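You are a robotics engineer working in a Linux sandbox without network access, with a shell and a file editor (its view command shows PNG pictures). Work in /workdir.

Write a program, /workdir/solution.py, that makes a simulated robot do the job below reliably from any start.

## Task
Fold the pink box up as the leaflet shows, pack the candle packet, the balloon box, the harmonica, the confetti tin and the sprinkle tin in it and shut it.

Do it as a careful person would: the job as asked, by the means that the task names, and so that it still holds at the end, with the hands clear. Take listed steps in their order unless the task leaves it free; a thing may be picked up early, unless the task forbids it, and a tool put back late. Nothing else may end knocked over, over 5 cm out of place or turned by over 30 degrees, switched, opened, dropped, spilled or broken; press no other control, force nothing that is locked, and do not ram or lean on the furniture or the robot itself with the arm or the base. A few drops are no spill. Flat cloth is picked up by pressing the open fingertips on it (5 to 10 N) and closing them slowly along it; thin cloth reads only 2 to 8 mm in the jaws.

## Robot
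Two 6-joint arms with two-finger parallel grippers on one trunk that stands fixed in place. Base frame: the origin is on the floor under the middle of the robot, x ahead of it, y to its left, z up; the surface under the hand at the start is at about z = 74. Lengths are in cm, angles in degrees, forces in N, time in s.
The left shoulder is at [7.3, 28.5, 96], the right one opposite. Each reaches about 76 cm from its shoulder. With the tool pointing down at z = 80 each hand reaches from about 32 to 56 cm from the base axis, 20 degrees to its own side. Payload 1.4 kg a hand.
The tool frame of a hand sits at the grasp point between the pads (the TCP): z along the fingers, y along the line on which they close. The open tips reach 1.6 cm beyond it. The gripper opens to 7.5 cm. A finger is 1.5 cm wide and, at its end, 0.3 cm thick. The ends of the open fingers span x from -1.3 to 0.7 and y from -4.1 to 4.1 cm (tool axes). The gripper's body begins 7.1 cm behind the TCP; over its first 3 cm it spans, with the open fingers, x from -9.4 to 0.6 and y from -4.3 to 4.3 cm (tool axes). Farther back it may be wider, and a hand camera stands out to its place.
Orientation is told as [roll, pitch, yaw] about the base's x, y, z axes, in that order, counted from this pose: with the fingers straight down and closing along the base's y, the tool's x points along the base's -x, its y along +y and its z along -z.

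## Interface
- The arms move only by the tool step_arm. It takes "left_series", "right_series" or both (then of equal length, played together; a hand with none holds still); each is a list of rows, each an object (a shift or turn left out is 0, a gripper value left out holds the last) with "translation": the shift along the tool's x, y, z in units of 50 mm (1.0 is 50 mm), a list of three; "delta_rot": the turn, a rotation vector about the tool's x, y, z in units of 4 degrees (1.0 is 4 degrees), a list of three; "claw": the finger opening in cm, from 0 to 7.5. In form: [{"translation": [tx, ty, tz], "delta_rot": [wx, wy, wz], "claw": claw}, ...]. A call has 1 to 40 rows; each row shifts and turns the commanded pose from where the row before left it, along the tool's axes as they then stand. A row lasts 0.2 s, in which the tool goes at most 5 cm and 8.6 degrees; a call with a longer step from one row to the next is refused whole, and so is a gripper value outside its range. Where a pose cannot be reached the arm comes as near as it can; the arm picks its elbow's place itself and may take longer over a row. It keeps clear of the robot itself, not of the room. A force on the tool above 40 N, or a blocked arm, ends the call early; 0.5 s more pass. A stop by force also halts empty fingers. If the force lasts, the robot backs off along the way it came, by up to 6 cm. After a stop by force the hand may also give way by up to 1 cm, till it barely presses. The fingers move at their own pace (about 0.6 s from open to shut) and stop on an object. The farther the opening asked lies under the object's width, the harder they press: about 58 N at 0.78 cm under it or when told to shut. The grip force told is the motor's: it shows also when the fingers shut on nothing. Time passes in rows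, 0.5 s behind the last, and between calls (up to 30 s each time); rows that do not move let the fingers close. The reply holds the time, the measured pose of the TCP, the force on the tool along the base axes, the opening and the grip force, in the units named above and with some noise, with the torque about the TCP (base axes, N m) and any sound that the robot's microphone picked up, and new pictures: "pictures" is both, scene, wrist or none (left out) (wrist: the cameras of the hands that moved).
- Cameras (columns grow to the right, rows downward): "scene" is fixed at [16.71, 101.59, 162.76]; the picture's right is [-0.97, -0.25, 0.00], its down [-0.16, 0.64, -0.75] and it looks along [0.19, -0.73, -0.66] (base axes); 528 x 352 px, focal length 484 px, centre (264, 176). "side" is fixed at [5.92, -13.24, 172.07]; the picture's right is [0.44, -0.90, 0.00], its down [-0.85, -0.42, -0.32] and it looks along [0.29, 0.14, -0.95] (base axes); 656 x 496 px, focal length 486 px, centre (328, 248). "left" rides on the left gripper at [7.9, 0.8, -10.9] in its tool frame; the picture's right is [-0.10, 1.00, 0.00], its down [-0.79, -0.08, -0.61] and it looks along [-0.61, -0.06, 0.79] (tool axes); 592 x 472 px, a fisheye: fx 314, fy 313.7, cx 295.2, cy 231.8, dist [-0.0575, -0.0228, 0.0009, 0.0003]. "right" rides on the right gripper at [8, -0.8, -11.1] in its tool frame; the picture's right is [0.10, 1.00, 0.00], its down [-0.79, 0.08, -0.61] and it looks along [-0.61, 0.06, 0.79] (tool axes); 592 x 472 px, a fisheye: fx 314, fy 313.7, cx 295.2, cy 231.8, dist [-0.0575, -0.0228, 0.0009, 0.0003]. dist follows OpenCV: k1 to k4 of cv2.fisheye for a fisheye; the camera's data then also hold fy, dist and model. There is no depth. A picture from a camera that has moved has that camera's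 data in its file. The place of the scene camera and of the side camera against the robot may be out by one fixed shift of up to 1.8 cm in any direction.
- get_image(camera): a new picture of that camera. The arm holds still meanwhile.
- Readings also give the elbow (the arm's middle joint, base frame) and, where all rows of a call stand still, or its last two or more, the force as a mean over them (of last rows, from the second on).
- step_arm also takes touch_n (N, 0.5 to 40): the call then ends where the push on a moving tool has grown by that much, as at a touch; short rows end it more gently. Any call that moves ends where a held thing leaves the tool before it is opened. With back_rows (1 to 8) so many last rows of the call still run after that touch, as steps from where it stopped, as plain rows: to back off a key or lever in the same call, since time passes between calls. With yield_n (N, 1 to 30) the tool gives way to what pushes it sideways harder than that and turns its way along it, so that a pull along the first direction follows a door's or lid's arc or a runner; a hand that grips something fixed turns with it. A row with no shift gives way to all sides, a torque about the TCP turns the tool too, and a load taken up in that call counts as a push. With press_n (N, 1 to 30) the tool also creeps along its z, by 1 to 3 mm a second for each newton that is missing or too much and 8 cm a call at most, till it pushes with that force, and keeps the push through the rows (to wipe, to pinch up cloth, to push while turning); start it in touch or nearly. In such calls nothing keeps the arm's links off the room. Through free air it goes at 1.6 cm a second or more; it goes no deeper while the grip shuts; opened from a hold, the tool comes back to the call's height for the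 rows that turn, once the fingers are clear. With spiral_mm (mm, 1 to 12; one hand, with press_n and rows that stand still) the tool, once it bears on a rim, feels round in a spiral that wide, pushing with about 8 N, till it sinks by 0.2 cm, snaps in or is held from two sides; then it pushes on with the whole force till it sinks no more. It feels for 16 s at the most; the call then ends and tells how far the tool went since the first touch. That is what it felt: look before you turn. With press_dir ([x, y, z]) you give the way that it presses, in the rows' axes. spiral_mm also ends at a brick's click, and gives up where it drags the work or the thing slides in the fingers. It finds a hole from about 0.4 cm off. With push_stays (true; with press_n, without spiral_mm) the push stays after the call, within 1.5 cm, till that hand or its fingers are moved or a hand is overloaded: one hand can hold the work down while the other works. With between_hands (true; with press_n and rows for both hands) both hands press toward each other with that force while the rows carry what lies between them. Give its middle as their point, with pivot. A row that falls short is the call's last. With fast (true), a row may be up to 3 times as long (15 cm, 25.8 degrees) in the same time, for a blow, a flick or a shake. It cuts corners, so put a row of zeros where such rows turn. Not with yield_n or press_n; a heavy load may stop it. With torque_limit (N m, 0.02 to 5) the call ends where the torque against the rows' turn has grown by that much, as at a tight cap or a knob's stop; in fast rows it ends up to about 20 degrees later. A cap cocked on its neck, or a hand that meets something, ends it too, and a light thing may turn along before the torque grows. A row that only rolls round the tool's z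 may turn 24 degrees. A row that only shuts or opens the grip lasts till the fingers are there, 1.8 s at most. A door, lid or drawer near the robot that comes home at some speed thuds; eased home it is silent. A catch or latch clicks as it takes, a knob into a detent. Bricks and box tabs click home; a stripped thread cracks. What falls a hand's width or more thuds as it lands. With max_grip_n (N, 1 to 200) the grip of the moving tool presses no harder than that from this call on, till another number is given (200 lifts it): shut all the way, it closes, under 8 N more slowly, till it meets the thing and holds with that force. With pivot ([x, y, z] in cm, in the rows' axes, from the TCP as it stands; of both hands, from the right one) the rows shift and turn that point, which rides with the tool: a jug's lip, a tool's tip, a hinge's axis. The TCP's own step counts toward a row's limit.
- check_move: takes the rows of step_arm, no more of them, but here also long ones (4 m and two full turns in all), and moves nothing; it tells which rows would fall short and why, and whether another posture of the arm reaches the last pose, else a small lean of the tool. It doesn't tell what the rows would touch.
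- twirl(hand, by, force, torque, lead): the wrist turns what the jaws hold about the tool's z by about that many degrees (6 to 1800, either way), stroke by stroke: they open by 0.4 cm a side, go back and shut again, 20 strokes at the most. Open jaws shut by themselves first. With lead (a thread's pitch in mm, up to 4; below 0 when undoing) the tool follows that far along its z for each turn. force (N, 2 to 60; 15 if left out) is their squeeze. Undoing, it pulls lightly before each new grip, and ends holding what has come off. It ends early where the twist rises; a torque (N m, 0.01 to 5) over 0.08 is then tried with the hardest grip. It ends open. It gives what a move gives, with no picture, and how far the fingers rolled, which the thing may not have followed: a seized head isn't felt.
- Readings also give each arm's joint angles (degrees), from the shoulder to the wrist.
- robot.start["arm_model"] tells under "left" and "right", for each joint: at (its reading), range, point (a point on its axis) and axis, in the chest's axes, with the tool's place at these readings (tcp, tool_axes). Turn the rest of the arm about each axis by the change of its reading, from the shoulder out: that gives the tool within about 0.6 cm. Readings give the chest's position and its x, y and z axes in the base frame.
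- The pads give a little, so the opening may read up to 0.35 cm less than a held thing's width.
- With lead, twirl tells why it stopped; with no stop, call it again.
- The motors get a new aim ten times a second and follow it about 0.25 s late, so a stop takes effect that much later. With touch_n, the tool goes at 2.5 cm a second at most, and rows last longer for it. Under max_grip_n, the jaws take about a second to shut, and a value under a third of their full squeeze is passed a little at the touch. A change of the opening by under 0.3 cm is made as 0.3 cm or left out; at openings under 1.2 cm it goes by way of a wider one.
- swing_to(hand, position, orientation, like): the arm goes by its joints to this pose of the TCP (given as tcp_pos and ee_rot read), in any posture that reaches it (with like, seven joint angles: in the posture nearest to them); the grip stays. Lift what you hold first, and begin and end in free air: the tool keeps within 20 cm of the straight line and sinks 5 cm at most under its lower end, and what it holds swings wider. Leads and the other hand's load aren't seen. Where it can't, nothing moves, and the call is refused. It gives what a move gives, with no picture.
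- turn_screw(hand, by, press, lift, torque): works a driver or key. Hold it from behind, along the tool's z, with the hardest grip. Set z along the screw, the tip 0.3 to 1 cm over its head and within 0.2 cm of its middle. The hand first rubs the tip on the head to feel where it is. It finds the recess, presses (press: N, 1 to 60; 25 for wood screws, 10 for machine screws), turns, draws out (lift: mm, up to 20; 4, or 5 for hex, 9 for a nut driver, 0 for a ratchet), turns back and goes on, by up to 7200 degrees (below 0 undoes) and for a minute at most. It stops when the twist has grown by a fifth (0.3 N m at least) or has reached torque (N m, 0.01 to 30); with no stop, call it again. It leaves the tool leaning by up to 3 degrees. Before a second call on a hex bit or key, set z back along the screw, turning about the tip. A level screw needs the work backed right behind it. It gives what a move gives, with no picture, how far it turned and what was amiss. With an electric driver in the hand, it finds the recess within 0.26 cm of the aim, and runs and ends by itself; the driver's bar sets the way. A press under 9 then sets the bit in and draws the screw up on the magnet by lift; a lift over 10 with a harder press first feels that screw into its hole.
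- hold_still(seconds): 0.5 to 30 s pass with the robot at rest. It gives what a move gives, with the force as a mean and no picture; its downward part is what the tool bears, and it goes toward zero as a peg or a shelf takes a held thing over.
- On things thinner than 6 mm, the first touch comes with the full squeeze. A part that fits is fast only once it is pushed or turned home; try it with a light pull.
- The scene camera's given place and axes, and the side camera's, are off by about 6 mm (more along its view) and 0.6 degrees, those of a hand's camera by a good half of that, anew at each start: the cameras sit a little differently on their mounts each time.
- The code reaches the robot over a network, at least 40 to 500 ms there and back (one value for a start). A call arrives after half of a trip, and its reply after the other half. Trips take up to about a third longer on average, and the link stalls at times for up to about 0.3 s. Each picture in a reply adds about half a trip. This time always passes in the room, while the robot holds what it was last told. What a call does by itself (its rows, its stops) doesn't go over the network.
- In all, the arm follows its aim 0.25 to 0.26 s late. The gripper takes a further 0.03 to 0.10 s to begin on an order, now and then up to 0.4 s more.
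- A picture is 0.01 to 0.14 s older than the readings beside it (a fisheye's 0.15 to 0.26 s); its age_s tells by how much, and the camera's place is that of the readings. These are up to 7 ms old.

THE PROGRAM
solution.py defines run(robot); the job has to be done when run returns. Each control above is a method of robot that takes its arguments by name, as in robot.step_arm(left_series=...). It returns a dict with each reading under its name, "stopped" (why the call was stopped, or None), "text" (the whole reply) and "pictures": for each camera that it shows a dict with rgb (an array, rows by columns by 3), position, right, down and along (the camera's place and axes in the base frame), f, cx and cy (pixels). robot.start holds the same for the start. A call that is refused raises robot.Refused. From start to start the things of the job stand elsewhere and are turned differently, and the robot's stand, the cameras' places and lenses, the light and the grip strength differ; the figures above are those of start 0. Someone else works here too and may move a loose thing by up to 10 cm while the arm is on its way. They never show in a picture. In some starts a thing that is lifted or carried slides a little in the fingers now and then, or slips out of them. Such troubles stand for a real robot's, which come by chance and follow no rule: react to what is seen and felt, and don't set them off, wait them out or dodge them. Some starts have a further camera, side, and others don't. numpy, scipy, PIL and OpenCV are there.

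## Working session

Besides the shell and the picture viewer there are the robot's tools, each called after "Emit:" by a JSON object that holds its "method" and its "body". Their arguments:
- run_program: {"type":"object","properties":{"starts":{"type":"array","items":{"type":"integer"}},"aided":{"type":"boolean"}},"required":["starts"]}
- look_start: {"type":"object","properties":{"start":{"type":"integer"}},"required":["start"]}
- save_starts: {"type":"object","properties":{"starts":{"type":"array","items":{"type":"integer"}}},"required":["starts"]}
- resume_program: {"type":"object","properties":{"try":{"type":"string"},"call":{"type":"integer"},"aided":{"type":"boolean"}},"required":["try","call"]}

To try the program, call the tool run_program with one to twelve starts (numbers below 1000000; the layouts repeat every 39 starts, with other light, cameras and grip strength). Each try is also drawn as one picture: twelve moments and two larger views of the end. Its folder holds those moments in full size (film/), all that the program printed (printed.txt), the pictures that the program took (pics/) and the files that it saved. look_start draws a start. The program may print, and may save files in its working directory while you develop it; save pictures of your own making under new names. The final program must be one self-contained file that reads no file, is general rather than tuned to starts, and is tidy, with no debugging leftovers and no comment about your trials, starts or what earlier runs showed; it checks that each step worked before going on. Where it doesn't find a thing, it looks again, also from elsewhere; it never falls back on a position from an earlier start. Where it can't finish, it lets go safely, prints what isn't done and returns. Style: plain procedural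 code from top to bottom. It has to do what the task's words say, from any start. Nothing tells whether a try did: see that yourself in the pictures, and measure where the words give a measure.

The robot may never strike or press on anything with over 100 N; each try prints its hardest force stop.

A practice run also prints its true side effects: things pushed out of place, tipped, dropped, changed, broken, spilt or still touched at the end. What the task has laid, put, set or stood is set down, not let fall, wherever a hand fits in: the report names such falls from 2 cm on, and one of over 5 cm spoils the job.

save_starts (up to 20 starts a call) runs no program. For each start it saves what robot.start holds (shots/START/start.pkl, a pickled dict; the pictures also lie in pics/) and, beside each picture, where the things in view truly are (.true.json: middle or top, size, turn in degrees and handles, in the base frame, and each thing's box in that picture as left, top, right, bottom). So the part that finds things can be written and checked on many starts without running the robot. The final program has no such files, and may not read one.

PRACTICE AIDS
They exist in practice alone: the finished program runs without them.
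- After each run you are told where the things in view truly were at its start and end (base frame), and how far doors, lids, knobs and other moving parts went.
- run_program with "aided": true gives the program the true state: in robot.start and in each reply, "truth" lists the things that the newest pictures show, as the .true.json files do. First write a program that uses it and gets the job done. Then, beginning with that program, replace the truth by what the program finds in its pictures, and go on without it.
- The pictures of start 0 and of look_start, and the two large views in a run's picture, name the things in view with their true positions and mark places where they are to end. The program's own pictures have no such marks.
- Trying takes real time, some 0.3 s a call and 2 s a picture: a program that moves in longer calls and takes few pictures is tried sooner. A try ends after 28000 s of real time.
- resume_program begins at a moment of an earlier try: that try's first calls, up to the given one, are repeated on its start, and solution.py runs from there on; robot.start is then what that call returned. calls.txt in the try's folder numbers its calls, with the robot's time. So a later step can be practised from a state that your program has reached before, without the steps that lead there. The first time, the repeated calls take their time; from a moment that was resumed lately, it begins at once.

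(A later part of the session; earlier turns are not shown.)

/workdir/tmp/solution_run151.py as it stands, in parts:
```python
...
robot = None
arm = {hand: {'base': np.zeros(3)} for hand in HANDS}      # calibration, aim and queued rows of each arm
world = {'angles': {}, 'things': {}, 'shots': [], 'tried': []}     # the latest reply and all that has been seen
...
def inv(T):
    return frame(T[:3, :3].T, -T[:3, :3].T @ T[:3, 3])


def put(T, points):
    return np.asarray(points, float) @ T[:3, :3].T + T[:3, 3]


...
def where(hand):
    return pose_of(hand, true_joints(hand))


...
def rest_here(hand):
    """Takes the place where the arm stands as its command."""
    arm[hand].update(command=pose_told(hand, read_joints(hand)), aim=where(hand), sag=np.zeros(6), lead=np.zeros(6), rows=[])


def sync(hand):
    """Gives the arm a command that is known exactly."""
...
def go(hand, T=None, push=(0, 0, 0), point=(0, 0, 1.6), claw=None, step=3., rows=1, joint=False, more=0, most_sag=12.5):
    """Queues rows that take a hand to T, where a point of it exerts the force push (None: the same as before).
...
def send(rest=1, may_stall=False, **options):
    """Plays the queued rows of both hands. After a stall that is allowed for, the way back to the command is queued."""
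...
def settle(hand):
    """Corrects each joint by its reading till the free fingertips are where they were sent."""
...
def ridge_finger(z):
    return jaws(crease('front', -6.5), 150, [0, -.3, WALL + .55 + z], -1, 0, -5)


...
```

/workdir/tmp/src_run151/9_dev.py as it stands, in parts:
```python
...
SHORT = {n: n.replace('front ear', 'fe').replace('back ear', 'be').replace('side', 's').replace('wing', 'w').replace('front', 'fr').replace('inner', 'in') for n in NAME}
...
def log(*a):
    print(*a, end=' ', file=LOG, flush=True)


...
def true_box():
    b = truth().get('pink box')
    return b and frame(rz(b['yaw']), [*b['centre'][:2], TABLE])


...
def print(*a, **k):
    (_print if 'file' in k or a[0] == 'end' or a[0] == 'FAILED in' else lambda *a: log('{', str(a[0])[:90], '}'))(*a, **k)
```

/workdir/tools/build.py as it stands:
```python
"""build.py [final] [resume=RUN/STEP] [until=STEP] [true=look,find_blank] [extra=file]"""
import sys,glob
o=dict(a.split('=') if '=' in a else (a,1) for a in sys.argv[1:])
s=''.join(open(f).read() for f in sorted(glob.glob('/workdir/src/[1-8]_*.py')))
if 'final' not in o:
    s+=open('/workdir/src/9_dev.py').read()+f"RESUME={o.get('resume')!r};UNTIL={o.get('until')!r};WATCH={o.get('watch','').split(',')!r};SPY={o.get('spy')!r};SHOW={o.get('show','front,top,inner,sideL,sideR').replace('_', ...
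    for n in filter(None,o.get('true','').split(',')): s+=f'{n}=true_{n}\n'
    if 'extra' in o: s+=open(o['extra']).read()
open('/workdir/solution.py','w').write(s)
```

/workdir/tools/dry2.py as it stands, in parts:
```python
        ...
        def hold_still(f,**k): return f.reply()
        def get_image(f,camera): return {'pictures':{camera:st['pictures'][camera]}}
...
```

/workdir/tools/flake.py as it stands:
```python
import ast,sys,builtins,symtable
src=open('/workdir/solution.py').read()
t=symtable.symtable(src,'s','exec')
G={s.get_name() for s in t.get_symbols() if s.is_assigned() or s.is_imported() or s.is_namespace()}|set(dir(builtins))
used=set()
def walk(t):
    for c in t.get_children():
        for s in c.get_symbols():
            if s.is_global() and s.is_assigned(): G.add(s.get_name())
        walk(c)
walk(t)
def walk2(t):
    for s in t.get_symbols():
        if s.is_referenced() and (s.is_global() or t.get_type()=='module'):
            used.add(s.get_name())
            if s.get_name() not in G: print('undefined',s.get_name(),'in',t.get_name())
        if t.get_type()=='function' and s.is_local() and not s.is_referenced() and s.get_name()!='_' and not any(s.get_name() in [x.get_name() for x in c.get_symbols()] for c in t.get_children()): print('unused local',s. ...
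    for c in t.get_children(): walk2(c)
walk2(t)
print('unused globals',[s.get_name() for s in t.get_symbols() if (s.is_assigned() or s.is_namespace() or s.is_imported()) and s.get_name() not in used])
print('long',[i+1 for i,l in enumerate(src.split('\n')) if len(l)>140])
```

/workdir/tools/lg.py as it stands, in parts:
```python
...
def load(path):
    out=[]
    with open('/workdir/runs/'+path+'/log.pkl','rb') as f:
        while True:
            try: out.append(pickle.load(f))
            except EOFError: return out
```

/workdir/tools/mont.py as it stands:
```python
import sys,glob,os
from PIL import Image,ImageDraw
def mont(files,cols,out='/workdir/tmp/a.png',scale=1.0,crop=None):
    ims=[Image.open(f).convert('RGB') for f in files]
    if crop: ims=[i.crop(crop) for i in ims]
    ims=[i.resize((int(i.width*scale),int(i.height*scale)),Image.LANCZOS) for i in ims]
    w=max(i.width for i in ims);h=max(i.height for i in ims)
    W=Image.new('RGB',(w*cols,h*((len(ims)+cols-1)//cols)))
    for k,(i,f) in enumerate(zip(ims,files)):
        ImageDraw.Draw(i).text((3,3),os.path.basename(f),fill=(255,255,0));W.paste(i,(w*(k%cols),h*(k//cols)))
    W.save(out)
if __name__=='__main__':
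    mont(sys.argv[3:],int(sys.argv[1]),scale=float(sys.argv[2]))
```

```bash
cd /workdir && python tools/mont.py 3 0.75 runs/151_start516/pics/{265,269,274,312}_left.png runs/152_start516/pics/$(ls runs/152_start516/pics | grep "left.png" | awk -F_ '$1>255 && $1<290' | sed -n 3p) runs/151_start516/film/08*.png; ls runs/151_start516/film; awk '$1>=212 && $1<=275 {printf "%s:%s%s ", $1, substr($4,1,1), ($2-p>0? sprintf("%.1f",$2-p):""); } {p=$2}' runs/151_start516/calls.txt
```

```text
00_0s.png
01_44s.png
02_106s.png
03_153s.png
04_225s.png
05_322s.png
06_504s.png
07_691s.png
08_855s.png
09_1003s.png
10_1236s.png
11_1424s.png
212:s1.6 213:s1.6 214:s4.4 215:g0.1 216:s3.0 217:s1.6 218:s1.4 219:s1.2 220:s1.0 221:s1.2 222:s2.4 223:s6.7 224:g0.1 225:s1.9 226:s4.2 227:s4.1 228:g0.1 229:s2.5 230:s3.5 231:s3.4 232:g0.1 233:s7.1 234:s1.6 235:s1.6 236:s1.6 237:s1.6 238:s1.6 239:s1.6 240:s1.6 241:s1.6 242:s1.6 243:s1.6 244:s1.6 245:s1.6 246:s1.8 247:s1.6 248:s1.9 249:s1.6 250:s1.6 251:s2.5 252:s1.8 253:s2.0 254:s1.0 255:s1.0 256:s1.0 257:s3.2 258:s2.6 259:s1.2 260:s1.2 261:s1.2 262:s1.2 263:s4.0 264:s2.8 265:s2.2 266:s5.9 267:s5.6 268:g0.1 269:s1.2 270:s0.7 271:s5.7 272:s1.0 273:s3.7 274:s1.0 275:g0.1 
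```

View /workdir/tmp/a.png

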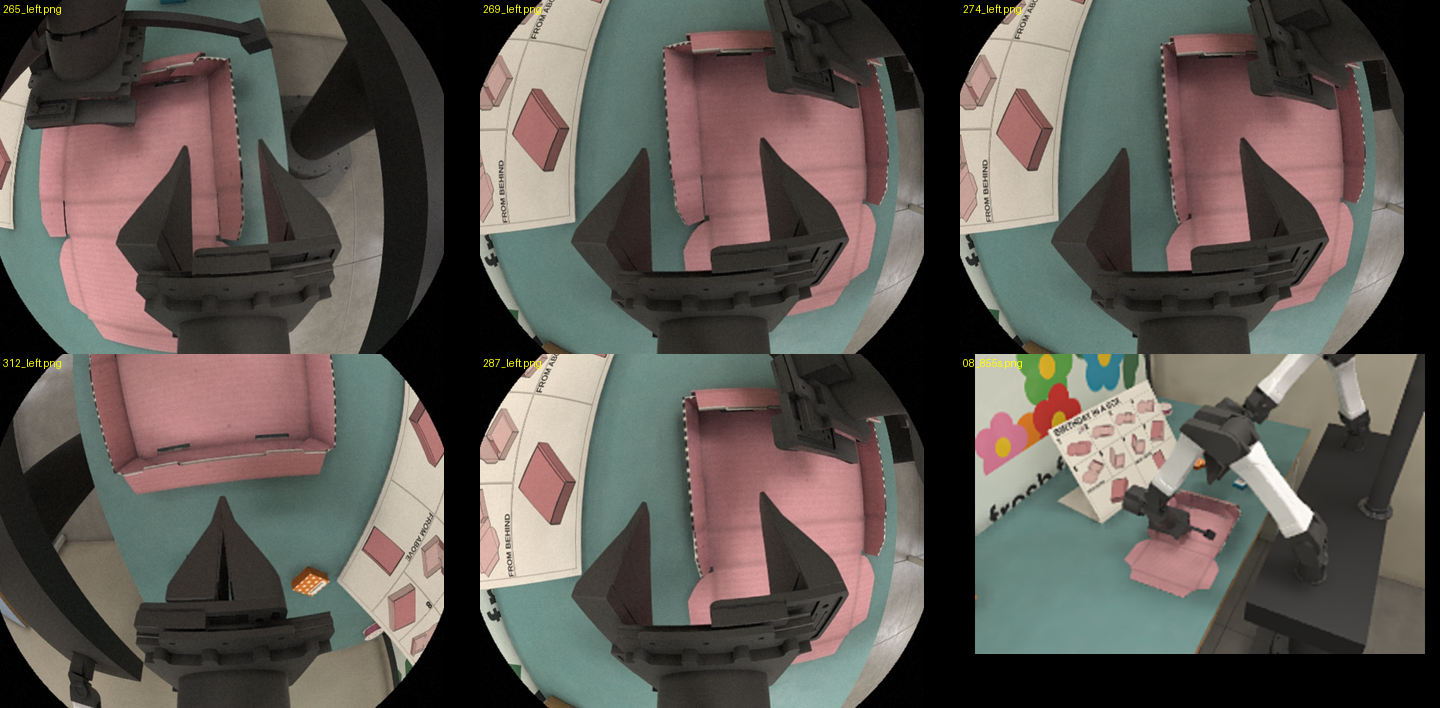

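```bash
cd /workdir && ls runs/152_start516/*.ck | xargs -n1 basename | grep -E "^(2[0-9]|3[0-9])[0-9]_" | tr '\n' ' '; cat > dev/xstuck.py <<'E'
def show(tag=''):
    robot.get_image(camera='left'); t = dict(robot.angles); n = world['now']; B = world['box']
    log(f"\n <{robot.n}", tag, *[f"{SHORT[k]}={t[k]:.0f}" for k in ('front', 'top', 'inner', 'sideL', 'sideR') if k in t],
        'l', put(inv(B) @ where('left'), [0, 0, 1.6]), -np.round(B[:3, :3].T @ n['left_contact_force']),
        'r', put(inv(B) @ where('right'), [0, 0, 1.6]), -np.round(B[:3, :3].T @ n['right_contact_force']), 'w%.2f g%.0f>' % (n['right_grip_width'], n['right_grasp_force']))

def setup():
    world['now'] = robot.hold_still(seconds=.5)
    rest_here('right'); arm['right']['claw'] = 0; sync('left')
    robot.get_image(camera='left'); robot.get_image(camera='right')
    world['box'] = world['gauge'] @ true_box(); world['heard'] = ''
    show('start')

def first():
    setup()
    go('left', ridge_finger(1.5)); go('left', ridge_finger(1)); settle('left')
    go('left', ridge_finger(0), step=.3)
    go('left', push=[0, 0, -13], rows=6); send(may_stall=True); show('13N')
    go('right', push=[0, 0, -20], rows=5)
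    for grip in (45, 24, 14, 9, 6):
        go('right', push=None, claw=0, rows=2); send(max_grip_n=grip); show(f'g{grip}')
    for force in (20, 26, 32):
        go('left', push=[0, 0, -force], rows=4, most_sag=17); send(may_stall=True); show(f'F{force}')
    for grip in (20, 6, 20, 6):
        go('right', push=None, claw=0, rows=3); send(max_grip_n=grip); show(f'g{grip}')
    go('right', rows=3)
    go('right', claw=1.7, step=1, rows=3); send(); show('1.7')
    go('right', claw=3, step=1, rows=3); send(); show('3')
E
export OMP_NUM_THREADS=1 OPENBLAS_NUM_THREADS=1; python tools/build.py resume=152_start516/286_catch_tabs until=first extra=dev/xstuck.py
```

```text
207_anchor.ck 210_crease_front.ck 235_stand_far_side.ck 244_roll_hood.ck 272_squeeze_front.ck 286_catch_tabs.ck 312_press_home.ck 
```

```bash
cd /workdir && ls && ls tmp | head -50 && cat dev/xstuck.py && wc -l src/* tmp/solution_run151.py
```

```text
dev
pics
runs
shots
solution.py
src
start0
tmp
tools
3_see.keep
a.png
alt.pkl
alt.py
alt2.py
alt3.py
an.py
b.png
ba.pkl
ba.py
ba2.py
blk.py
brake.ck
c1.py
c2.py
cal.pkl
cams.pkl
cams.py
cl.pkl
cl.py
close_front.ck
cmd.py
cmd2.pkl
cmd2.py
colldata.pkl
crease_hood.ck
crease_lid.ck
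creased.ck
creep.ck
ct.py
e1.py
e2.py
e3.py
e4.py
e5.py
e6.py
e7.py
ear.ck
ears.ck
em.py
em.txt
ez.py
far.py
far2.py
fb.pkl
fb.py
fb2.py
fb3.py
flap.ck
flap25.ck
def show(tag=''):
    robot.get_image(camera='left'); t = dict(robot.angles); n = world['now']; B = world['box']
    log(f"\n <{robot.n}", tag, *[f"{SHORT[k]}={t[k]:.0f}" for k in ('front', 'top', 'inner', 'sideL', 'sideR') if k in t],
        'l', put(inv(B) @ where('left'), [0, 0, 1.6]), -np.round(B[:3, :3].T @ n['left_contact_force']),
        'r', put(inv(B) @ where('right'), [0, 0, 1.6]), -np.round(B[:3, :3].T @ n['right_contact_force']), 'w%.2f g%.0f>' % (n['right_grip_width'], n['right_grasp_force']))

def setup():
    world['now'] = robot.hold_still(seconds=.5)
    rest_here('right'); arm['right']['claw'] = 0; sync('left')
    robot.get_image(camera='left'); robot.get_image(camera='right')
    world['box'] = world['gauge'] @ true_box(); world['heard'] = ''
    show('start')

def first():
    setup()
    go('left', ridge_finger(1.5)); go('left', ridge_finger(1)); settle('left')
    go('left', ridge_finger(0), step=.3)
    go('left', push=[0, 0, -13], rows=6); send(may_stall=True); show('13N')
    go('right', push=[0, 0, -20], rows=5)
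    for grip in (45, 24, 14, 9, 6):
        go('right', push=None, claw=0, rows=2); send(max_grip_n=grip); show(f'g{grip}')
    for force in (20, 26, 32):
        go('left', push=[0, 0, -force], rows=4, most_sag=17); send(may_stall=True); show(f'F{force}')
    for grip in (20, 6, 20, 6):
        go('right', push=None, claw=0, rows=3); send(max_grip_n=grip); show(f'g{grip}')
    go('right', rows=3)
    go('right', claw=1.7, step=1, rows=3); send(); show('1.7')
    go('right', claw=3, step=1, rows=3); send(); show('3')
   531 src/1_arm.py
   122 src/2_model.py
   399 src/3_see.py
   711 src/4_fold.py
   349 src/5_items.py
   143 src/6_main.py
   174 src/9_dev.py
  2255 tmp/solution_run151.py
  4684 total
```

Emit:
{"method": "resume_program", "body": {"try": "151_start516", "call": 252, "aided": true}}

```text
start 516: the program ran to its end; ended at 633 s after 36 calls; force stops 1, the hardest at 40 N; side effects: bd box roll is still touched; picture: runs/153_start516/film.png
truly, at the start (base frame, cm): pink box middle [43.0, 14.3, 74.1], turned 13.0 degrees; candle packet middle [36.0, -10.9, 74.8], turned 169.0 degrees; pink box inside top [42.9, 14.5, 74.3], turned 13.0 degrees; balloon box middle [54.3, -14.2, 74.9], turned 58.0 degrees; harmonica middle [42.6, -22.1, 74.8], turned -164.0 degrees; confetti tin middle [27.2, -4.5, 74.8], turned 15.0 degrees; sprinkle tin middle [43.2, -6.9, 74.9], turned -174.0 degrees; pink box left side middle [31.6, 11.7, 74.1], turned to 0.0 degrees (shut 90.0, open 0.0); pink box left back ear middle [29.8, 20.1, 74.1], turned to 0.0 degrees (shut 90.0, open 0.0); pink box left front ear middle [33.6, 3.2, 74.1], turned to 0.0 degrees (shut 90.0, open 0.0); pink box back wall middle [41.1, 22.7, 74.1],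 turned to -0.0 degrees (shut 90.0, open 0.0); pink box front wall middle [44.9, 5.9, 74.1], turned to -0.0 degrees (shut 90.0, open 0.0); pink box wall top middle [45.4, 3.6, 74.1], turned to -0.0 degrees (shut 90.0, open 0.0); pink box left lid wing middle [28.8, 28.5, 74.1], turned to 0.0 degrees (shut 90.0, open 0.0); pink box inner wall middle [45.9, 1.5, 74.1], turned to 0.0 degrees (shut 90.0, open 0.0); pink box lid middle [39.3, 30.6, 74.1], turned to -0.0 degrees (shut 90.0, open 0.0)
truly, at the end (base frame, cm): pink box middle [40.7, 14.0, 74.2], turned 3.0 degrees; candle packet middle [36.0, -10.9, 74.8], turned 169.0 degrees; pink box inside top [40.7, 14.1, 74.3], turned 3.0 degrees; balloon box middle [54.3, -14.2, 74.9], turned 58.0 degrees; harmonica middle [42.6, -22.1, 74.8], turned -164.0 degrees; confetti tin middle [36.1, -30.0, 74.8], turned -60.0 degrees; sprinkle tin middle [46.2, -32.0, 74.9], turned -173.0 degrees; pink box inner wall middle [40.9, 8.0, 76.3], turned to 103.7 degrees (shut 90.0, open 0.0); pink box wall top middle [41.0, 7.7, 78.1], turned to 74.9 degrees (shut 90.0, open 0.0); pink box front wall middle [41.0, 7.3, 76.1], turned to 89.9 degrees (shut 90.0, open 0.0); pink box right front ear middle [48.3, 8.0, 76.2], turned to 89.5 degrees (shut 90.0, open 0.0); pink box right side middle [50.4, 14.4, 76.1], turned to 88.1 degrees (shut 90.0, open 0.0); pink box left front ear middle [33.7, 7.3, 76.2], turned to 89.5 degrees (shut 90.0, open 0.0); pink box left side middle [31.0, 13.5, 76.1], turned to 88.1 degrees (shut 90.0, open 0.0); pink box right back ear middle [50.0, 23.0, 76.1], turned to 0.4 degrees (shut 90.0, open 0.0); pink box back wall middle [40.3, 22.6, 74.2], turned to -0.1 degrees (shut 90.0, open 0.0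)
truly, parts that move: pink box left side turns from 90 (shut) to 0 (open) degrees: 0 at the start, 0 to 88.1 on the way, 88.1 at the end; pink box left back ear turns from 90 (shut) to 0 (open) degrees: 0 at the start, 0 to 0 on the way, 0 at the end; pink box left front ear turns from 90 (shut) to 0 (open) degrees: 0 at the start, 0 to 116 on the way, 89.5 at the end; pink box back wall turns from 90 (shut) to 0 (open) degrees: -0 at the start, -0.1 to 1.3 on the way, -0.1 at the end; pink box front wall turns from 90 (shut) to 0 (open) degrees: -0 at the start, -0.1 to 92.3 on the way, 89.9 at the end; pink box wall top turns from 90 (shut) to 0 (open) degrees: -0 at the start, -0 to 74.9 on the way, 74.9 at the end; pink box left lid wing turns from 90 (shut) to 0 (open) degrees: 0 at the start, 0 to 0 on the way, 0 at the end; pink box inner wall turns from 90 (shut) to 0 (open) degrees: 0 at the start, -2.7 to 112.2 on the way, 103.7 at the end
end 322 {'sL': 89, 'sR': 89, 'feL': 90, 'feR': 90, 'top': 72, 'fr': 89, 'in': 106}
```

```bash
cd /workdir && ls runs | tail -5 && cat runs/153_start516/trace.txt | tail -40
```

```text
151_start521
151_start522
151_start523
152_start516
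153_start516

FIRST 286: 
 <291 start fr=90 top=68 in=112 sL=88 sR=88 l [ 5.5 -4.4  6.3] [-0.  0. -0.] r [-0.3 -6.3  0.8] [-1. -1.  1.] w0.84 g42> 
 <294 13N fr=90 top=68 in=112 sL=88 sR=88 l [ 6.2 -6.3  4. ] [ -2.   1. -15.] r [-0.5 -6.3  0.7] [ 0. -1.  3.] w0.84 g42> 
 <296 g45 fr=90 top=69 in=111 sL=88 sR=88 l [ 6.2 -6.3  4. ] [ -0.  -0. -13.] r [-1.1 -6.4 -0. ] [ -0.  -2. -18.] w0.84 g43> 
 <298 g24 fr=90 top=69 in=111 sL=88 sR=88 l [ 6.2 -6.3  4. ] [ -0.   0. -14.] r [-1.1 -6.4 -0. ] [ -0.  -2. -18.] w0.84 g44> 
 <300 g14 fr=90 top=69 in=111 sL=88 sR=88 l [ 6.2 -6.3  4. ] [ -1.  -1. -14.] r [-1.1 -6.4 -0. ] [  0.  -2. -18.] w0.84 g44> 
 <302 g9 fr=90 top=69 in=111 sL=88 sR=88 l [ 6.2 -6.3  4. ] [ -1.   1. -13.] r [-1.1 -6.4 -0. ] [ -1.  -2. -18.] w0.84 g43> 
 <304 g6 fr=90 top=69 in=111 sL=88 sR=88 l [ 6.2 -6.3  4. ] [ -1.  -1. -14.] r [-1.1 -6.4 -0. ] [  0.  -1. -17.] w0.84 g44> 
 <306 F20 fr=90 top=69 in=111 sL=88 sR=88 l [ 6.1 -6.3  3.8] [ -1.   0. -20.] r [-1.1 -6.4 -0. ] [ -1.  -2. -17.] w0.84 g43> 
 <308 F26 fr=90 top=69 in=111 sL=88 sR=88 l [ 6.1 -6.3  3.8] [ -0.  -0. -19.] r [-1.1 -6.4 -0. ] [ -1.  -1. -17.] w0.84 g44> 
 <310 F32 fr=90 top=69 in=111 sL=88 sR=88 l [ 6.1 -6.3  3.8] [ -2.  -2. -18.] r [-1.1 -6.4 -0. ] [ -0.  -2. -17.] w0.84 g43> 
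 <312 g20 fr=90 top=69 in=111 sL=88 sR=88 l [ 6.1 -6.3  3.8] [ -1.   1. -18.] r [-1.1 -6.5 -0. ] [ -0.  -2. -17.] w0.84 g43> 
 <314 g6 fr=90 top=69 in=111 sL=88 sR=88 l [ 6.1 -6.3  3.8] [ -0.  -1. -19.] r [-1.1 -6.5 -0. ] [ -0.  -1. -17.] w0.84 g44> 
 <316 g20 fr=90 top=69 in=111 sL=88 sR=88 l [ 6.1 -6.3  3.8] [ -0.   0. -20.] r [-1.1 -6.5 -0. ] [ -1.  -2. -18.] w0.84 g43> 
 <318 g6 fr=90 top=69 in=111 sL=88 sR=88 l [ 6.1 -6.3  3.8] [ -1.  -0. -20.] r [-1.1 -6.5 -0. ] [ -1.  -2. -18.] w0.84 g43> 
 <320 1.7 fr=90 top=73 in=105 sL=88 sR=88 l [ 6.1 -6.3  3.8] [ -1.  -1. -17.] r [-0.2 -6.3  1.1] [0. 0. 1.] w1.68 g0> 
 <322 3 fr=90 top=75 in=104 sL=88 sR=88 l [ 6.1 -6.3  3.7] [ -0.  -1. -18.] r [ 0.2 -6.   1.6] [1. 0. 0.] w2.97 g0> 
```

```bash
cd /workdir && ls runs | tail -3 && diff -rq src tmp/src_run151; python tools/build.py final; cmp solution.py tmp/solution_run151.py && echo "solution.py == run-151 final"; python tools/flake.py | grep -v "unused local"
```

```text
151_start523
152_start516
153_start516
solution.py == run-151 final
unused globals ['run']
long []
```

```bash
cd /workdir && grep -n "^def " src/4_fold.py && sed -n '/^def ridge_finger/,/^def stand_back/p' src/4_fold.py | head -230
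```

```text
8:def tip(flip, y=0.):
12:def jaws(K, rise, place, flip, y=0., lean=0.):
21:def corner(lean):
26:def come(hand, pose, claw, *panels, height=6., or_else=()):
38:def pin(K, flip, rise, claw, depth, z=.07, force=0., pull=0., step=.9, rows=1, grip=True, **options):
44:def pin_force(name):
49:def prise(name, flip, grip, level):
73:def stroke(name, flip, peak, effort):
125:def bending_ease(name, flip):
131:def best_flip(name):
135:def bend(name, peak, goal, place=None, slack=3.):
167:def carry(name, box):
198:def drag_box(by):
208:def bring(x, y, yaw=0, within=2.):
228:def sweep_ear(end):
260:def swing(hand, K, pose, point, goal, force, skew, stride=18):
285:def anchor():
295:def front_jaws(rise, y, z, claw, side=1):
300:def front_step(rise, y, z, pull=0., lift=0., claw=7.5, side=1, **options):
305:def crease_front():
329:def hold_front():
344:def stand_near_side(beyond):
361:def stand_far_side():
381:def stand_sides():
390:def roll_hood():
407:def squeeze_front():
420:def pinch_front():
433:def regrip_front():
442:def ridge_finger(z):
446:def catch_tabs():
471:def press_home():
492:def lock_front():
514:def side_grip(flip, out=0.):
518:def hold_side(flip):
532:def free_side(flip):
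541:def tuck_ear(end):
566:def lid_pose(total):
572:def lid_turn():
576:def lift_lid():
599:def lid_finger(total, flip, lean, off=0.):
606:def push_lid(goal, last):
617:def stand_lid():
629:def horn(rise, flip, depth=.8, by=(0, 0, 0)):
635:def hook_front():
648:def shut_lid():
702:def lid_is_shut():
def ridge_finger(z):
    return jaws(crease('front', -6.5), 150, [0, -.3, WALL + .55 + z], -1, 0, -5)


def catch_tabs():
    """The left fingertip bears on the wall top while the right hand eases its grip, so that the tabs drop into their slots."""
    go('left', ridge_finger(1.5))
    go('left', ridge_finger(1))
    settle('left')
    go('left', ridge_finger(0), step=.3)
    go('left', push=[0, 0, -13], rows=6)
    send(may_stall=True)
    go('right', push=[0, 0, -20], rows=5)
    for grip in (45, 24, 14, 9, 6):
        go('right', push=None, claw=0, rows=2)
        send(max_grip_n=grip)
    go('right', rows=3)
    go('right', claw=1.7, step=1, rows=3)
    go('right', claw=7.5, step=1, rows=5)
    wait('right', 2)
    send(max_grip_n=200)
    lift_off('right', 5.2)
    go('right', shift(arm['right']['aim'], world['box'][:3, :3] @ [0, -9, .5]))
    send()
    lift_off('left', 4)
    send()
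    aside('right')


def press_home():
    """Presses the top of the front wall till the tabs click into their slots."""
    def pose(flip, z=0.):
        return jaws(crease('front') @ frame(rz(90), [0, -.45, WALL + .1]), 90, [0, 0, z], flip)

    flip, _ = choose('left', lambda flip, _: [pose(flip)], (0,))
    come('left', lambda: pose(flip, 1.4), 0, or_else=[SPRUNG])
    if angle('inner') < 80:
        raise Trouble('the tabs have not caught')
    settle('left')
    go('left', pose(flip), step=.3)
    for force in (10, 20, 30):
        go('left', push=[0, 0, -force], rows=4)
    send()
    lift_off('left')
    if 'click' in world['heard']:
        world['angles'].update(LOCKED)
    look('left', or_else=[SPRUNG])
    world['locked'] = 'click' in world['heard'] and angle('inner') > 80


def lock_front():
    """Rolls the front wall over the ears and locks it, going on from wherever an earlier attempt has left it."""
    if angle('inner') < 80:
        world['heard'] = ''
        anchor()
        if angle('front') < 25:
            crease_front()
        hold_front()
        go('left', step=1, rows=2)
        go('left', shift(arm['left']['aim'], world['box'][:3, :3] @ [0, 5, 7]))
        stand_sides()
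        roll_hood()
        squeeze_front()
        catch_tabs()
    elif 'click' not in world['heard']:
        regrip_front()
        catch_tabs()
    press_home()


# ---------------------------------------------------------------- the back wall and the lid

def side_grip(flip, out=0.):
    return jaws(crease('sideR', 1.7 + out), 90, [0, 0, 3.1 + out], flip, 0, 45 if flip < 0 else 37)


def hold_side(flip):
    """The right hand takes the far side near the front and holds the box down; with flip 1 it is clear of the lid's way."""
    come('right', lambda: side_grip(flip, 1.5), 3., height=4)
    settle('right')
    go('right', side_grip(flip), step=.6)
    go('right', claw=0)
    wait('right', 3)
    send()
    if not .03 < opening('right') < 1:
        raise Trouble('the side is not between the fingers')
    go('right', push=[0, 0, -10], rows=3)
    send()


def free_side(flip):
    go('right', rows=3)
    go('right', claw=2.5)
    wait('right', 2)
    go('right', side_grip(flip, 1.8), step=1)
    go('right', shift(side_grip(flip, 3), -5 * world['box'][:3, 1]))
    send()


def tuck_ear(end):
    """Folds a back ear flat against its side, so that it springs back no further than square."""
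    sx, name = (-1 if end == 'L' else 1), 'back ear' + end
    start = angle(name) - 38

    def pose(a, flip, lean, z=2.3):
        return jaws(world['box'] @ frame(rz(90), [sx * (9.65 - 2.9 * sin(a)), 6.33 + 2.9 * cos(a), z]), 90, [0, 0, 0], flip, 0, lean)

    leans = (0, 15, -15) if end == 'L' else (0, 15, 25, 35)
    way = choose('left', lambda *way: [pose(start, *way, 9), pose(start, *way), pose(90, *way), pose(155, *way)], leans)
    come('left', lambda: pose(start, *way), 0)
    settle('left')
    axes = world['box'][:3, :3]
    for a in np.linspace(start, 150, 9)[1:]:
        go('left', pose(a, *way), step=1., push=axes @ [-sx * cos(a), -sin(a), 0])
    go('left', pose(157, *way), push=axes @ [sx * 2.5, 0, 0], rows=2)
    send()
    go('left', pose(140, *way), rows=2)
    go('left', pose(140, *way, 9))
    go('left', claw=7.5, rows=3)
    wait('left', 2)
    world['angles'][name] = 90
    look('left', name)


def lid_pose(total):
    """The lid's pose when it has turned by so much in all: the back wall stands up first."""
    back = min(total, 88)
    return world['box'] @ folded({'back': back, 'lid': total - back})['lid']


def lid_turn():
    return angle('back') + angle('lid')


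def lift_lid():
    """Raises back wall and lid by a wing, far enough for a finger to get under them."""
    def pose(total, flip, z=1.1):
        return jaws(lid_pose(total) @ frame(rz(90), [-9.22, 17.5, 0]), 90, [0, 0, z], flip, 0, 35)

    flip, _ = choose('left', lambda flip, _: [pose(total, flip) for total in (0, 30, 56)], (0,))
    come('left', lambda: pose(lid_turn(), flip), 3)
    settle('left')
    go('left', claw=0)
    wait('left', 4)
    send(max_grip_n=20)
    for total in np.linspace(lid_turn(), 56, 11)[1:]:
        go('left', pose(total, flip), step=1.5, push=lid_pose(total)[:3, 2] * 1.5)
    for total in (49, 42, 35):
        go('left', pose(total, flip), step=1.5)
    go('left', claw=3)
    wait('left', 2)
    go('left', pose(35, flip, 7))
    send(max_grip_n=200)
    world['angles'].update(back=12)
    look('left', 'back')


def lid_finger(total, flip, lean, off=0.):
    """Pose of the left hand with its fingertips on the outside of the lid, near the flap."""
    rise, inward = np.interp(total, (30, 170), (55, 63)), np.interp(total, (100, 140), (2.3, 3))
    place = put(inv(world['box']) @ lid_pose(total), [0, 23, 0]) - polar(inward, max(total, rise + 23), -.3 - off)
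    return jaws(world['box'], rise, place, flip, 0, lean)


def push_lid(goal, last):
    """Puts a finger behind the lid and pushes it round to goal. Returns the flip and lean, which serve up to last."""
    way = choose('left', lambda *way: [lid_finger(total, *way) for total in (lid_turn(), goal, last)], (0, 15, -15, 30, -30))
    come('left', lambda: lid_finger(lid_turn(), *way, 2.5), 0)
    go('left', lid_finger(lid_turn(), *way, 1), step=1.5)
    for total in np.linspace(lid_turn(), goal, int((goal - lid_turn()) / 10) + 2)[1:]:
        go('left', lid_finger(total, *way), push=lid_pose(total)[:3, 2] * 2, step=1.2)
    send()
    return way


def stand_lid():
    """Creases the back wall and the lid, and lets them spring back to where they rest."""
    way = push_lid(115, 115)
    for total in (110, 90, 70, 55):
        go('left', lid_finger(total, *way), step=1.5)
    go('left', lid_finger(55, *way, 3))
    lift_off('left')
    go('left', claw=7.5, rows=3)
    world['angles'].update(back=42, lid=7)
    look('left', 'back')


def horn(rise, flip, depth=.8, by=(0, 0, 0)):
    """Pose and opening of the right hand with its inner finger hooked over the front wall like a shoehorn."""
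    claw = (.8 * cos(rise) + .93) / sin(rise) + .2
    return jaws(world['box'] @ frame(rz(180), [0, -5.85, 4.18]), rise, polar(-depth, rise) + by, flip, -claw / 2), claw


def hook_front():
    flip, _ = choose('right', lambda flip, _: [horn(38, flip)[0], horn(68, flip)[0]], (0,))
    come('right', lambda: horn(38, flip, by=(0, 3, 1.5))[0], horn(38, flip)[1], height=3)
    go('right', horn(38, flip, by=(0, .7, .4))[0], step=1)
    settle('right')
    go('right', horn(38, flip, by=(0, -.3, .3))[0], step=.4)
    send()
    world['box'] = shift(world['box'], .15 * world['box'][:3, 1])
    go('right', horn(38, flip)[0], rows=3)
    send()
    return flip


def shut_lid():
    """The left hand lowers the lid while the right one guides the flap in behind the front wall."""
    def lower(total, down, back=.3, rows=3):
        go('left', shift(lid_finger(total, *way), back * world['box'][:3, 1]), push=[0, 0, -down], step=.8, rows=rows)
        send()

    def guide(rise):
        pose, claw = horn(rise, flip)
        go('right', pose, push=2 * world['box'][:3, 1], point=(0, 0, -2), claw=claw, step=.5, rows=3)
        send()

    def stuck():
        return (where('left') - arm['left']['aim'])[2, 3]

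    def reached():
        return 170 + (lid_finger(170, *way) - where('left'))[2, 3] / .163

    hold_side(1)
    way = push_lid(142, 175)
    free_side(1)
    lower(150, 1, 0)
    world['angles'].update(back=86, lid=64)
    flip = hook_front()
    lower(156, 1, 0)
```

```bash
cd /workdir && sed -n '/^def send/,/^def lift_off/p' src/1_arm.py | head -190; sed -n '/^def roll_hood/,/^def ridge_finger/p' src/4_fold.py
```

```text
def send(rest=1, may_stall=False, **options):
    """Plays the queued rows of both hands. After a stall that is allowed for, the way back to the command is queued."""
    queue = {hand: arm[hand]['rows'] for hand in HANDS if arm[hand]['rows']}
    for hand in queue:
        arm[hand]['rows'] = []
    for _ in range(12):
        if not queue:
            return
        count = max(map(len, queue.values())) + rest
        queue = {hand: rows + [still()] * (count - len(rows)) for hand, rows in queue.items()}
        try:
            world['now'] = robot.step_arm(**{hand + '_series': rows[:40] for hand, rows in queue.items()}, **options)
        except robot.Refused as why:
            for hand in queue:
                arm[hand]['rows'] = queue[hand]
            raise Trouble(f'a move was refused: {why}')
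        world['heard'] += str(world['now'].get('heard') or '')
        why = world['now']['stopped'] or next((str(v) for k, v in world['now'].items() if 'out of reach' in k), None)
        if not why:
            queue, rest = {hand: rows[40:] for hand, rows in queue.items() if count > 40}, 0
        elif 'left the tool' in why and not world.get('carrying'):
            done = int(why.split()[3])
            for hand in HANDS:
                if hand in queue or np.abs(arm[hand]['sag']).max() > .3:
                    queue[hand] = rejoin(hand, queue.get(hand, [])[:done], queue.get(hand, [])[done:])
                else:
                    rest_here(hand)
        elif 'blocked' in why and may_stall:
            for hand in sorted(HANDS, key=lambda hand: hand in queue):
                send()
                arm[hand]['rows'] = rejoin(hand, [], [])
            return
        else:
            break
    for hand in HANDS:
        if world['now']['stopped']:
            rest_here(hand)
        elif hand in queue:
            sync(hand)
    raise Trouble(why)


def settle(hand):
    """Corrects each joint by its reading till the free fingertips are where they were sent."""
    send()
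    a = arm[hand]
    for _ in range(3):
        if np.linalg.norm(put(where(hand), [0, 0, 1.6]) - put(a['aim'], [0, 0, 1.6])) < .15:
            return
        q, error, command = read_joints(hand), lack(hand), joints_told(hand, a['command'])
        if command is None:
            return
        large = np.abs(error) > [.08, .12, .12, .25, .25, .3]
        way = np.where(large, np.sign(error), a['way'])
        better = np.where((command - q) * error > 0, command + error, q + error + way * friction(q))
        T = pose_told(hand, np.where(large, better, command))
        a.update(rows=rows_between(a['command'], T), command=T, way=way, lead=way * PLAY)
        send()


def lack(hand):
    return joints_of(hand, arm[hand]['aim']) - true_joints(hand)


def above(hand, T, rise):
    """T raised, leaning outward as far as the reach needs."""
    heading, place = bearing(hand, T[:3, 3]), put(T, [0, 0, 1.6]) + [0, 0, rise]
    for lean in range(0, 60, 3):
        U = at(rz(heading) @ ry(-lean) @ rz(-heading) @ T[:3, :3], place)
        q = joints_of(hand, U)
        if margin(q) > 3 and q[2] > 35:
            return U
    return shift(T, [0, 0, rise])


def lift_off(hand, rise=8):
def roll_hood():
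    """The left fingertip rolls the inner wall over the ears, till the right hand's inner finger can take it."""
    K = crease('front') @ frame(p=[-5.8, -.15, 4.1])

    def pose(a, rise=None, by=(0, 0, 0)):
        place = polar(np.interp(a, (130, 170), (3.3, 2.9)), a) + by
        return jaws(K, rise or np.interp(a, (130, 180, 265), (152, 148, 144)), place, -1, 0, -3) @ frame(rz(12))

    go('left', pose(110, 152, [0, -5, 4]), claw=0, joint=True)
    go('left', pose(118, 152, [0, 0, 1.3]), step=1.5)
    settle('left')
    go('left', pose(125, 152), step=.5)
    send()
    if swing('left', K, pose, tip(-1), 222, 5, lambda a: max(10, 165 - a), stride=16) < 213:
        raise Trouble('the inner wall has not rolled over')


def squeeze_front():
    """The right hand takes the inner wall over from the left one and closes it on the front wall."""
    go('left', push=None, more=-.45 * arm['left']['sag'], rows=3)
    send()
    for claw in (5.4, 3.2):
        front_step(90, .1, .7, claw=claw, rows=4)
        send()
    go('left', step=1, rows=2)
    go('left', shift(arm['left']['aim'], [0, 0, 4]))
    send()
    pinch_front()


def pinch_front():
    for claw in (2.4, 1.7, 1.2, .9):
        front_step(90, .1, .7, claw=claw, rows=2)
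    send()
    go('right', claw=0)
    wait('right', 3)
    send(max_grip_n=45)
    if not .7 < opening('right') < 1.1:
        raise Trouble('the doubled wall is not between the fingers')
    world['angles'].update({**LOCKED, 'top': 72, 'inner': 106})
    world['box'] = world['box'] @ frame(p=[0, put(inv(world['box']) @ where('right'), [0, 0, 1.6])[1] + 6.32, 0])


def regrip_front():
    """Takes hold of a front wall that stands doubled, with its tabs beside their slots."""
    aside('left')
    come('right', lambda: front_jaws(90, 1., .9, 3.6), 3.6)
    front_step(90, .1, .7, claw=3.2, rows=3)
    pinch_front()
    hover('left', ridge_finger(1.5), 0, height=4)


def ridge_finger(z):
```

```bash
cd /workdir && ls runs/153_start516 runs/151_start516 | head -40; sed -n 1,45p runs/153_start516/calls.txt | cut -c1-220 | tail -8; tail -38 runs/153_start516/calls.txt | cut -c1-220; cat runs/151_start516/printed.txt | cut -c1-200
```

```text
runs/151_start516:
calls.txt
film
film.png
pics
printed.txt
solution.py

runs/153_start516:
calls.txt
film
film.png
first.ck
log.pkl
pics
printed.txt
solution.py
trace.txt
38 94.3 s step_arm
39 94.4 s get_image
40 99.4 s step_arm
41 102.6 s step_arm
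42 102.7 s get_image
43 105.6 s step_arm
44 105.7 s get_image
45 109.0 s step_arm
251 597.2 s step_arm
252 599.0 s step_arm
253 600.1 s hold_still
254 600.9 s swing_to
255 601.0 s get_image
256 601.1 s get_image
257 601.3 s get_image
258 603.3 s step_arm
259 606.5 s step_arm
260 606.6 s get_image
261 609.3 s step_arm
262 609.4 s get_image
263 610.6 s step_arm
264 610.7 s get_image
265 612.0 s step_arm
266 612.1 s get_image
267 613.3 s step_arm
268 613.4 s get_image
269 614.7 s step_arm
270 614.8 s get_image
271 616.8 s step_arm
272 616.9 s get_image
273 619.0 s step_arm
274 619.0 s get_image
275 621.1 s step_arm
276 621.2 s get_image
277 623.0 s step_arm
278 623.1 s get_image
279 625.0 s step_arm
280 625.1 s get_image
281 627.0 s step_arm
282 627.0 s get_image
283 628.9 s step_arm
284 629.0 s get_image
285 631.6 s step_arm
286 631.7 s get_image
287 633.2 s step_arm
288 633.3 s get_image
clearing the table: stopped in row 6 (right hand): the held thing left the tool; the commanded pose is now the measured one
folding the hood: stopped in row 2 (left hand): the force on the tool passed its limit at 40 N (the readings are from after the stop); the commanded pose is now the measured one
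locking the front wall: the tabs have not caught
locking the front wall: the tabs have not caught
locking the front wall: the tabs have not caught
locking the front wall: the tabs have not caught
locking the front wall: the front wall has slipped off the finger
locking the front wall: the tabs have not caught
Not done: locking the front wall
```

```bash
cd /workdir && sed -n 1,174p src/9_dev.py | grep -n "log.pkl\|calls\|def " | head -40; python - <<'E'
import pickle
for r in ('152_start516','153_start516'):
    L=pickle.load(open(f'runs/{r}/log.pkl','rb'))
    print(r,type(L),len(L))
    x=L[5]
    print(type(x), (list(x.keys()) if isinstance(x,dict) else [type(v) for v in x]))
E
```

```text
13:    def __init__(s, r):
14:        s.angles = {}; s.r, s.start, s.Refused, s.n, s.f, s.truth = r, r.start, r.Refused, 0, open('log.pkl', 'wb'), r.start.get('truth')
16:    def note(s, *what):
19:    def __getattr__(s, name):
20:        def call(**k):
31:def log(*a):
35:def truth():
39:def true_box():
44:def true_angles():
49:def snap(kind, hand, names, picture, **more):
54:def true_look(hand, *names, **k):
66:def fit_box(*a):
71:def take(hand):
77:def look(hand, *names, or_else=()):
93:def true_find_blank():
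99:def calibrate():
106:def note_things(picture, hand):
115:def traced(fn):
116:    def wrap(*a, **k):
131:def send(*a, **k):
144:def save(name):
148:def restore(path):
156:def run(the_robot):
173:def print(*a, **k):
152_start516 <class 'tuple'> 5Traceback (most recent call last):
  File "<stdin>", line 5, in <module>
IndexError: tuple index out of range
```

```bash
cd /workdir && sed -n '/^def go(/,/^def wait/p' src/1_arm.py; sed -n '/^def rejoin/,/^def send/p' src/1_arm.py
```

```text
def go(hand, T=None, push=(0, 0, 0), point=(0, 0, 1.6), claw=None, step=3., rows=1, joint=False, more=0, most_sag=12.5):
    """Queues rows that take a hand to T, where a point of it exerts the force push (None: the same as before).

    The joints are soft, so the command leads each one by its friction and by its sag under that force.
    In steps under 2 cm the fingers move along with the rows, else they start at once.
    """
    a = arm[hand]
    A = a['aim']
    T = A if T is None else T
    qa, qb = joints_of(hand, A), joints_of(hand, T)
    if margin(qb) < 0 or qa is None:
        raise Trouble(f'the {hand} hand cannot reach its aim')
    sag0, claw0, last = a['sag'], a['claw'], qa + a['sag']
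    sag1 = more + (sag0 if push is None else sag(hand, qb, np.asarray(push, float), point))
    sag1 = sag1 / max(1, np.abs(sag1).max() / most_sag)
    while trunk_room(hand, qb + sag1) < min(1.5, trunk_room(hand, qb) - .1):
        sag1 = .93 * sag1

    def between(s):
        return pose_of(hand, qa + (qb - qa) * s) if joint else blend(A, T, s)

    fine = [between(s) for s in np.linspace(0, 1, 9)]
    longest = max(max(d / step, t / 5.5) for d, t in map(gap, fine, fine[1:]))
    count = max(rows, int(np.ceil(8 * longest)), int(np.ceil(np.abs(sag1 - sag0).max() / 2.5)))
    shares = [i / count for i in range(1, count + 1)]
    if step >= 2 and count >= 3:
        shares[-1:] = [1 - .4 / count, 1 - .1 / count, 1]
    for s in shares:
        q = joints_of(hand, between(s))
        if margin(q) < 0:
            raise Trouble(f'the {hand} hand cannot pass on its way')
        q = q + sag0 + (sag1 - sag0) * s
        a['lead'] = np.clip(a['lead'] + 6 * (q - last), -PLAY, PLAY)
        command = pose_told(hand, q - a['offset'] + a['lead'] / PLAY * (friction(q) - BACKLASH))
        a['rows'] += rows_between(a['command'], command)
        a['command'], last = command, q
        if claw is not None:
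            a['rows'][-1]['claw'] = a['claw'] = float(np.clip(claw if step >= 2 else claw0 + (claw - claw0) * s, 0, 7.5))
    a.update(aim=T, sag=sag1, way=a['lead'] / PLAY)


def wait(hand, rows=1):
def rejoin(hand, done, left):
    """Rows that lead back into a series which ended early."""
    rows = rows_between(pose_told(hand, read_joints(hand)), command_before(hand, left), 4)
    claws = [row['claw'] for row in done if 'claw' in row]
    if claws:
        rows[-1]['claw'] = claws[-1]
    return rows + left


def send(rest=1, may_stall=False, **options):
```

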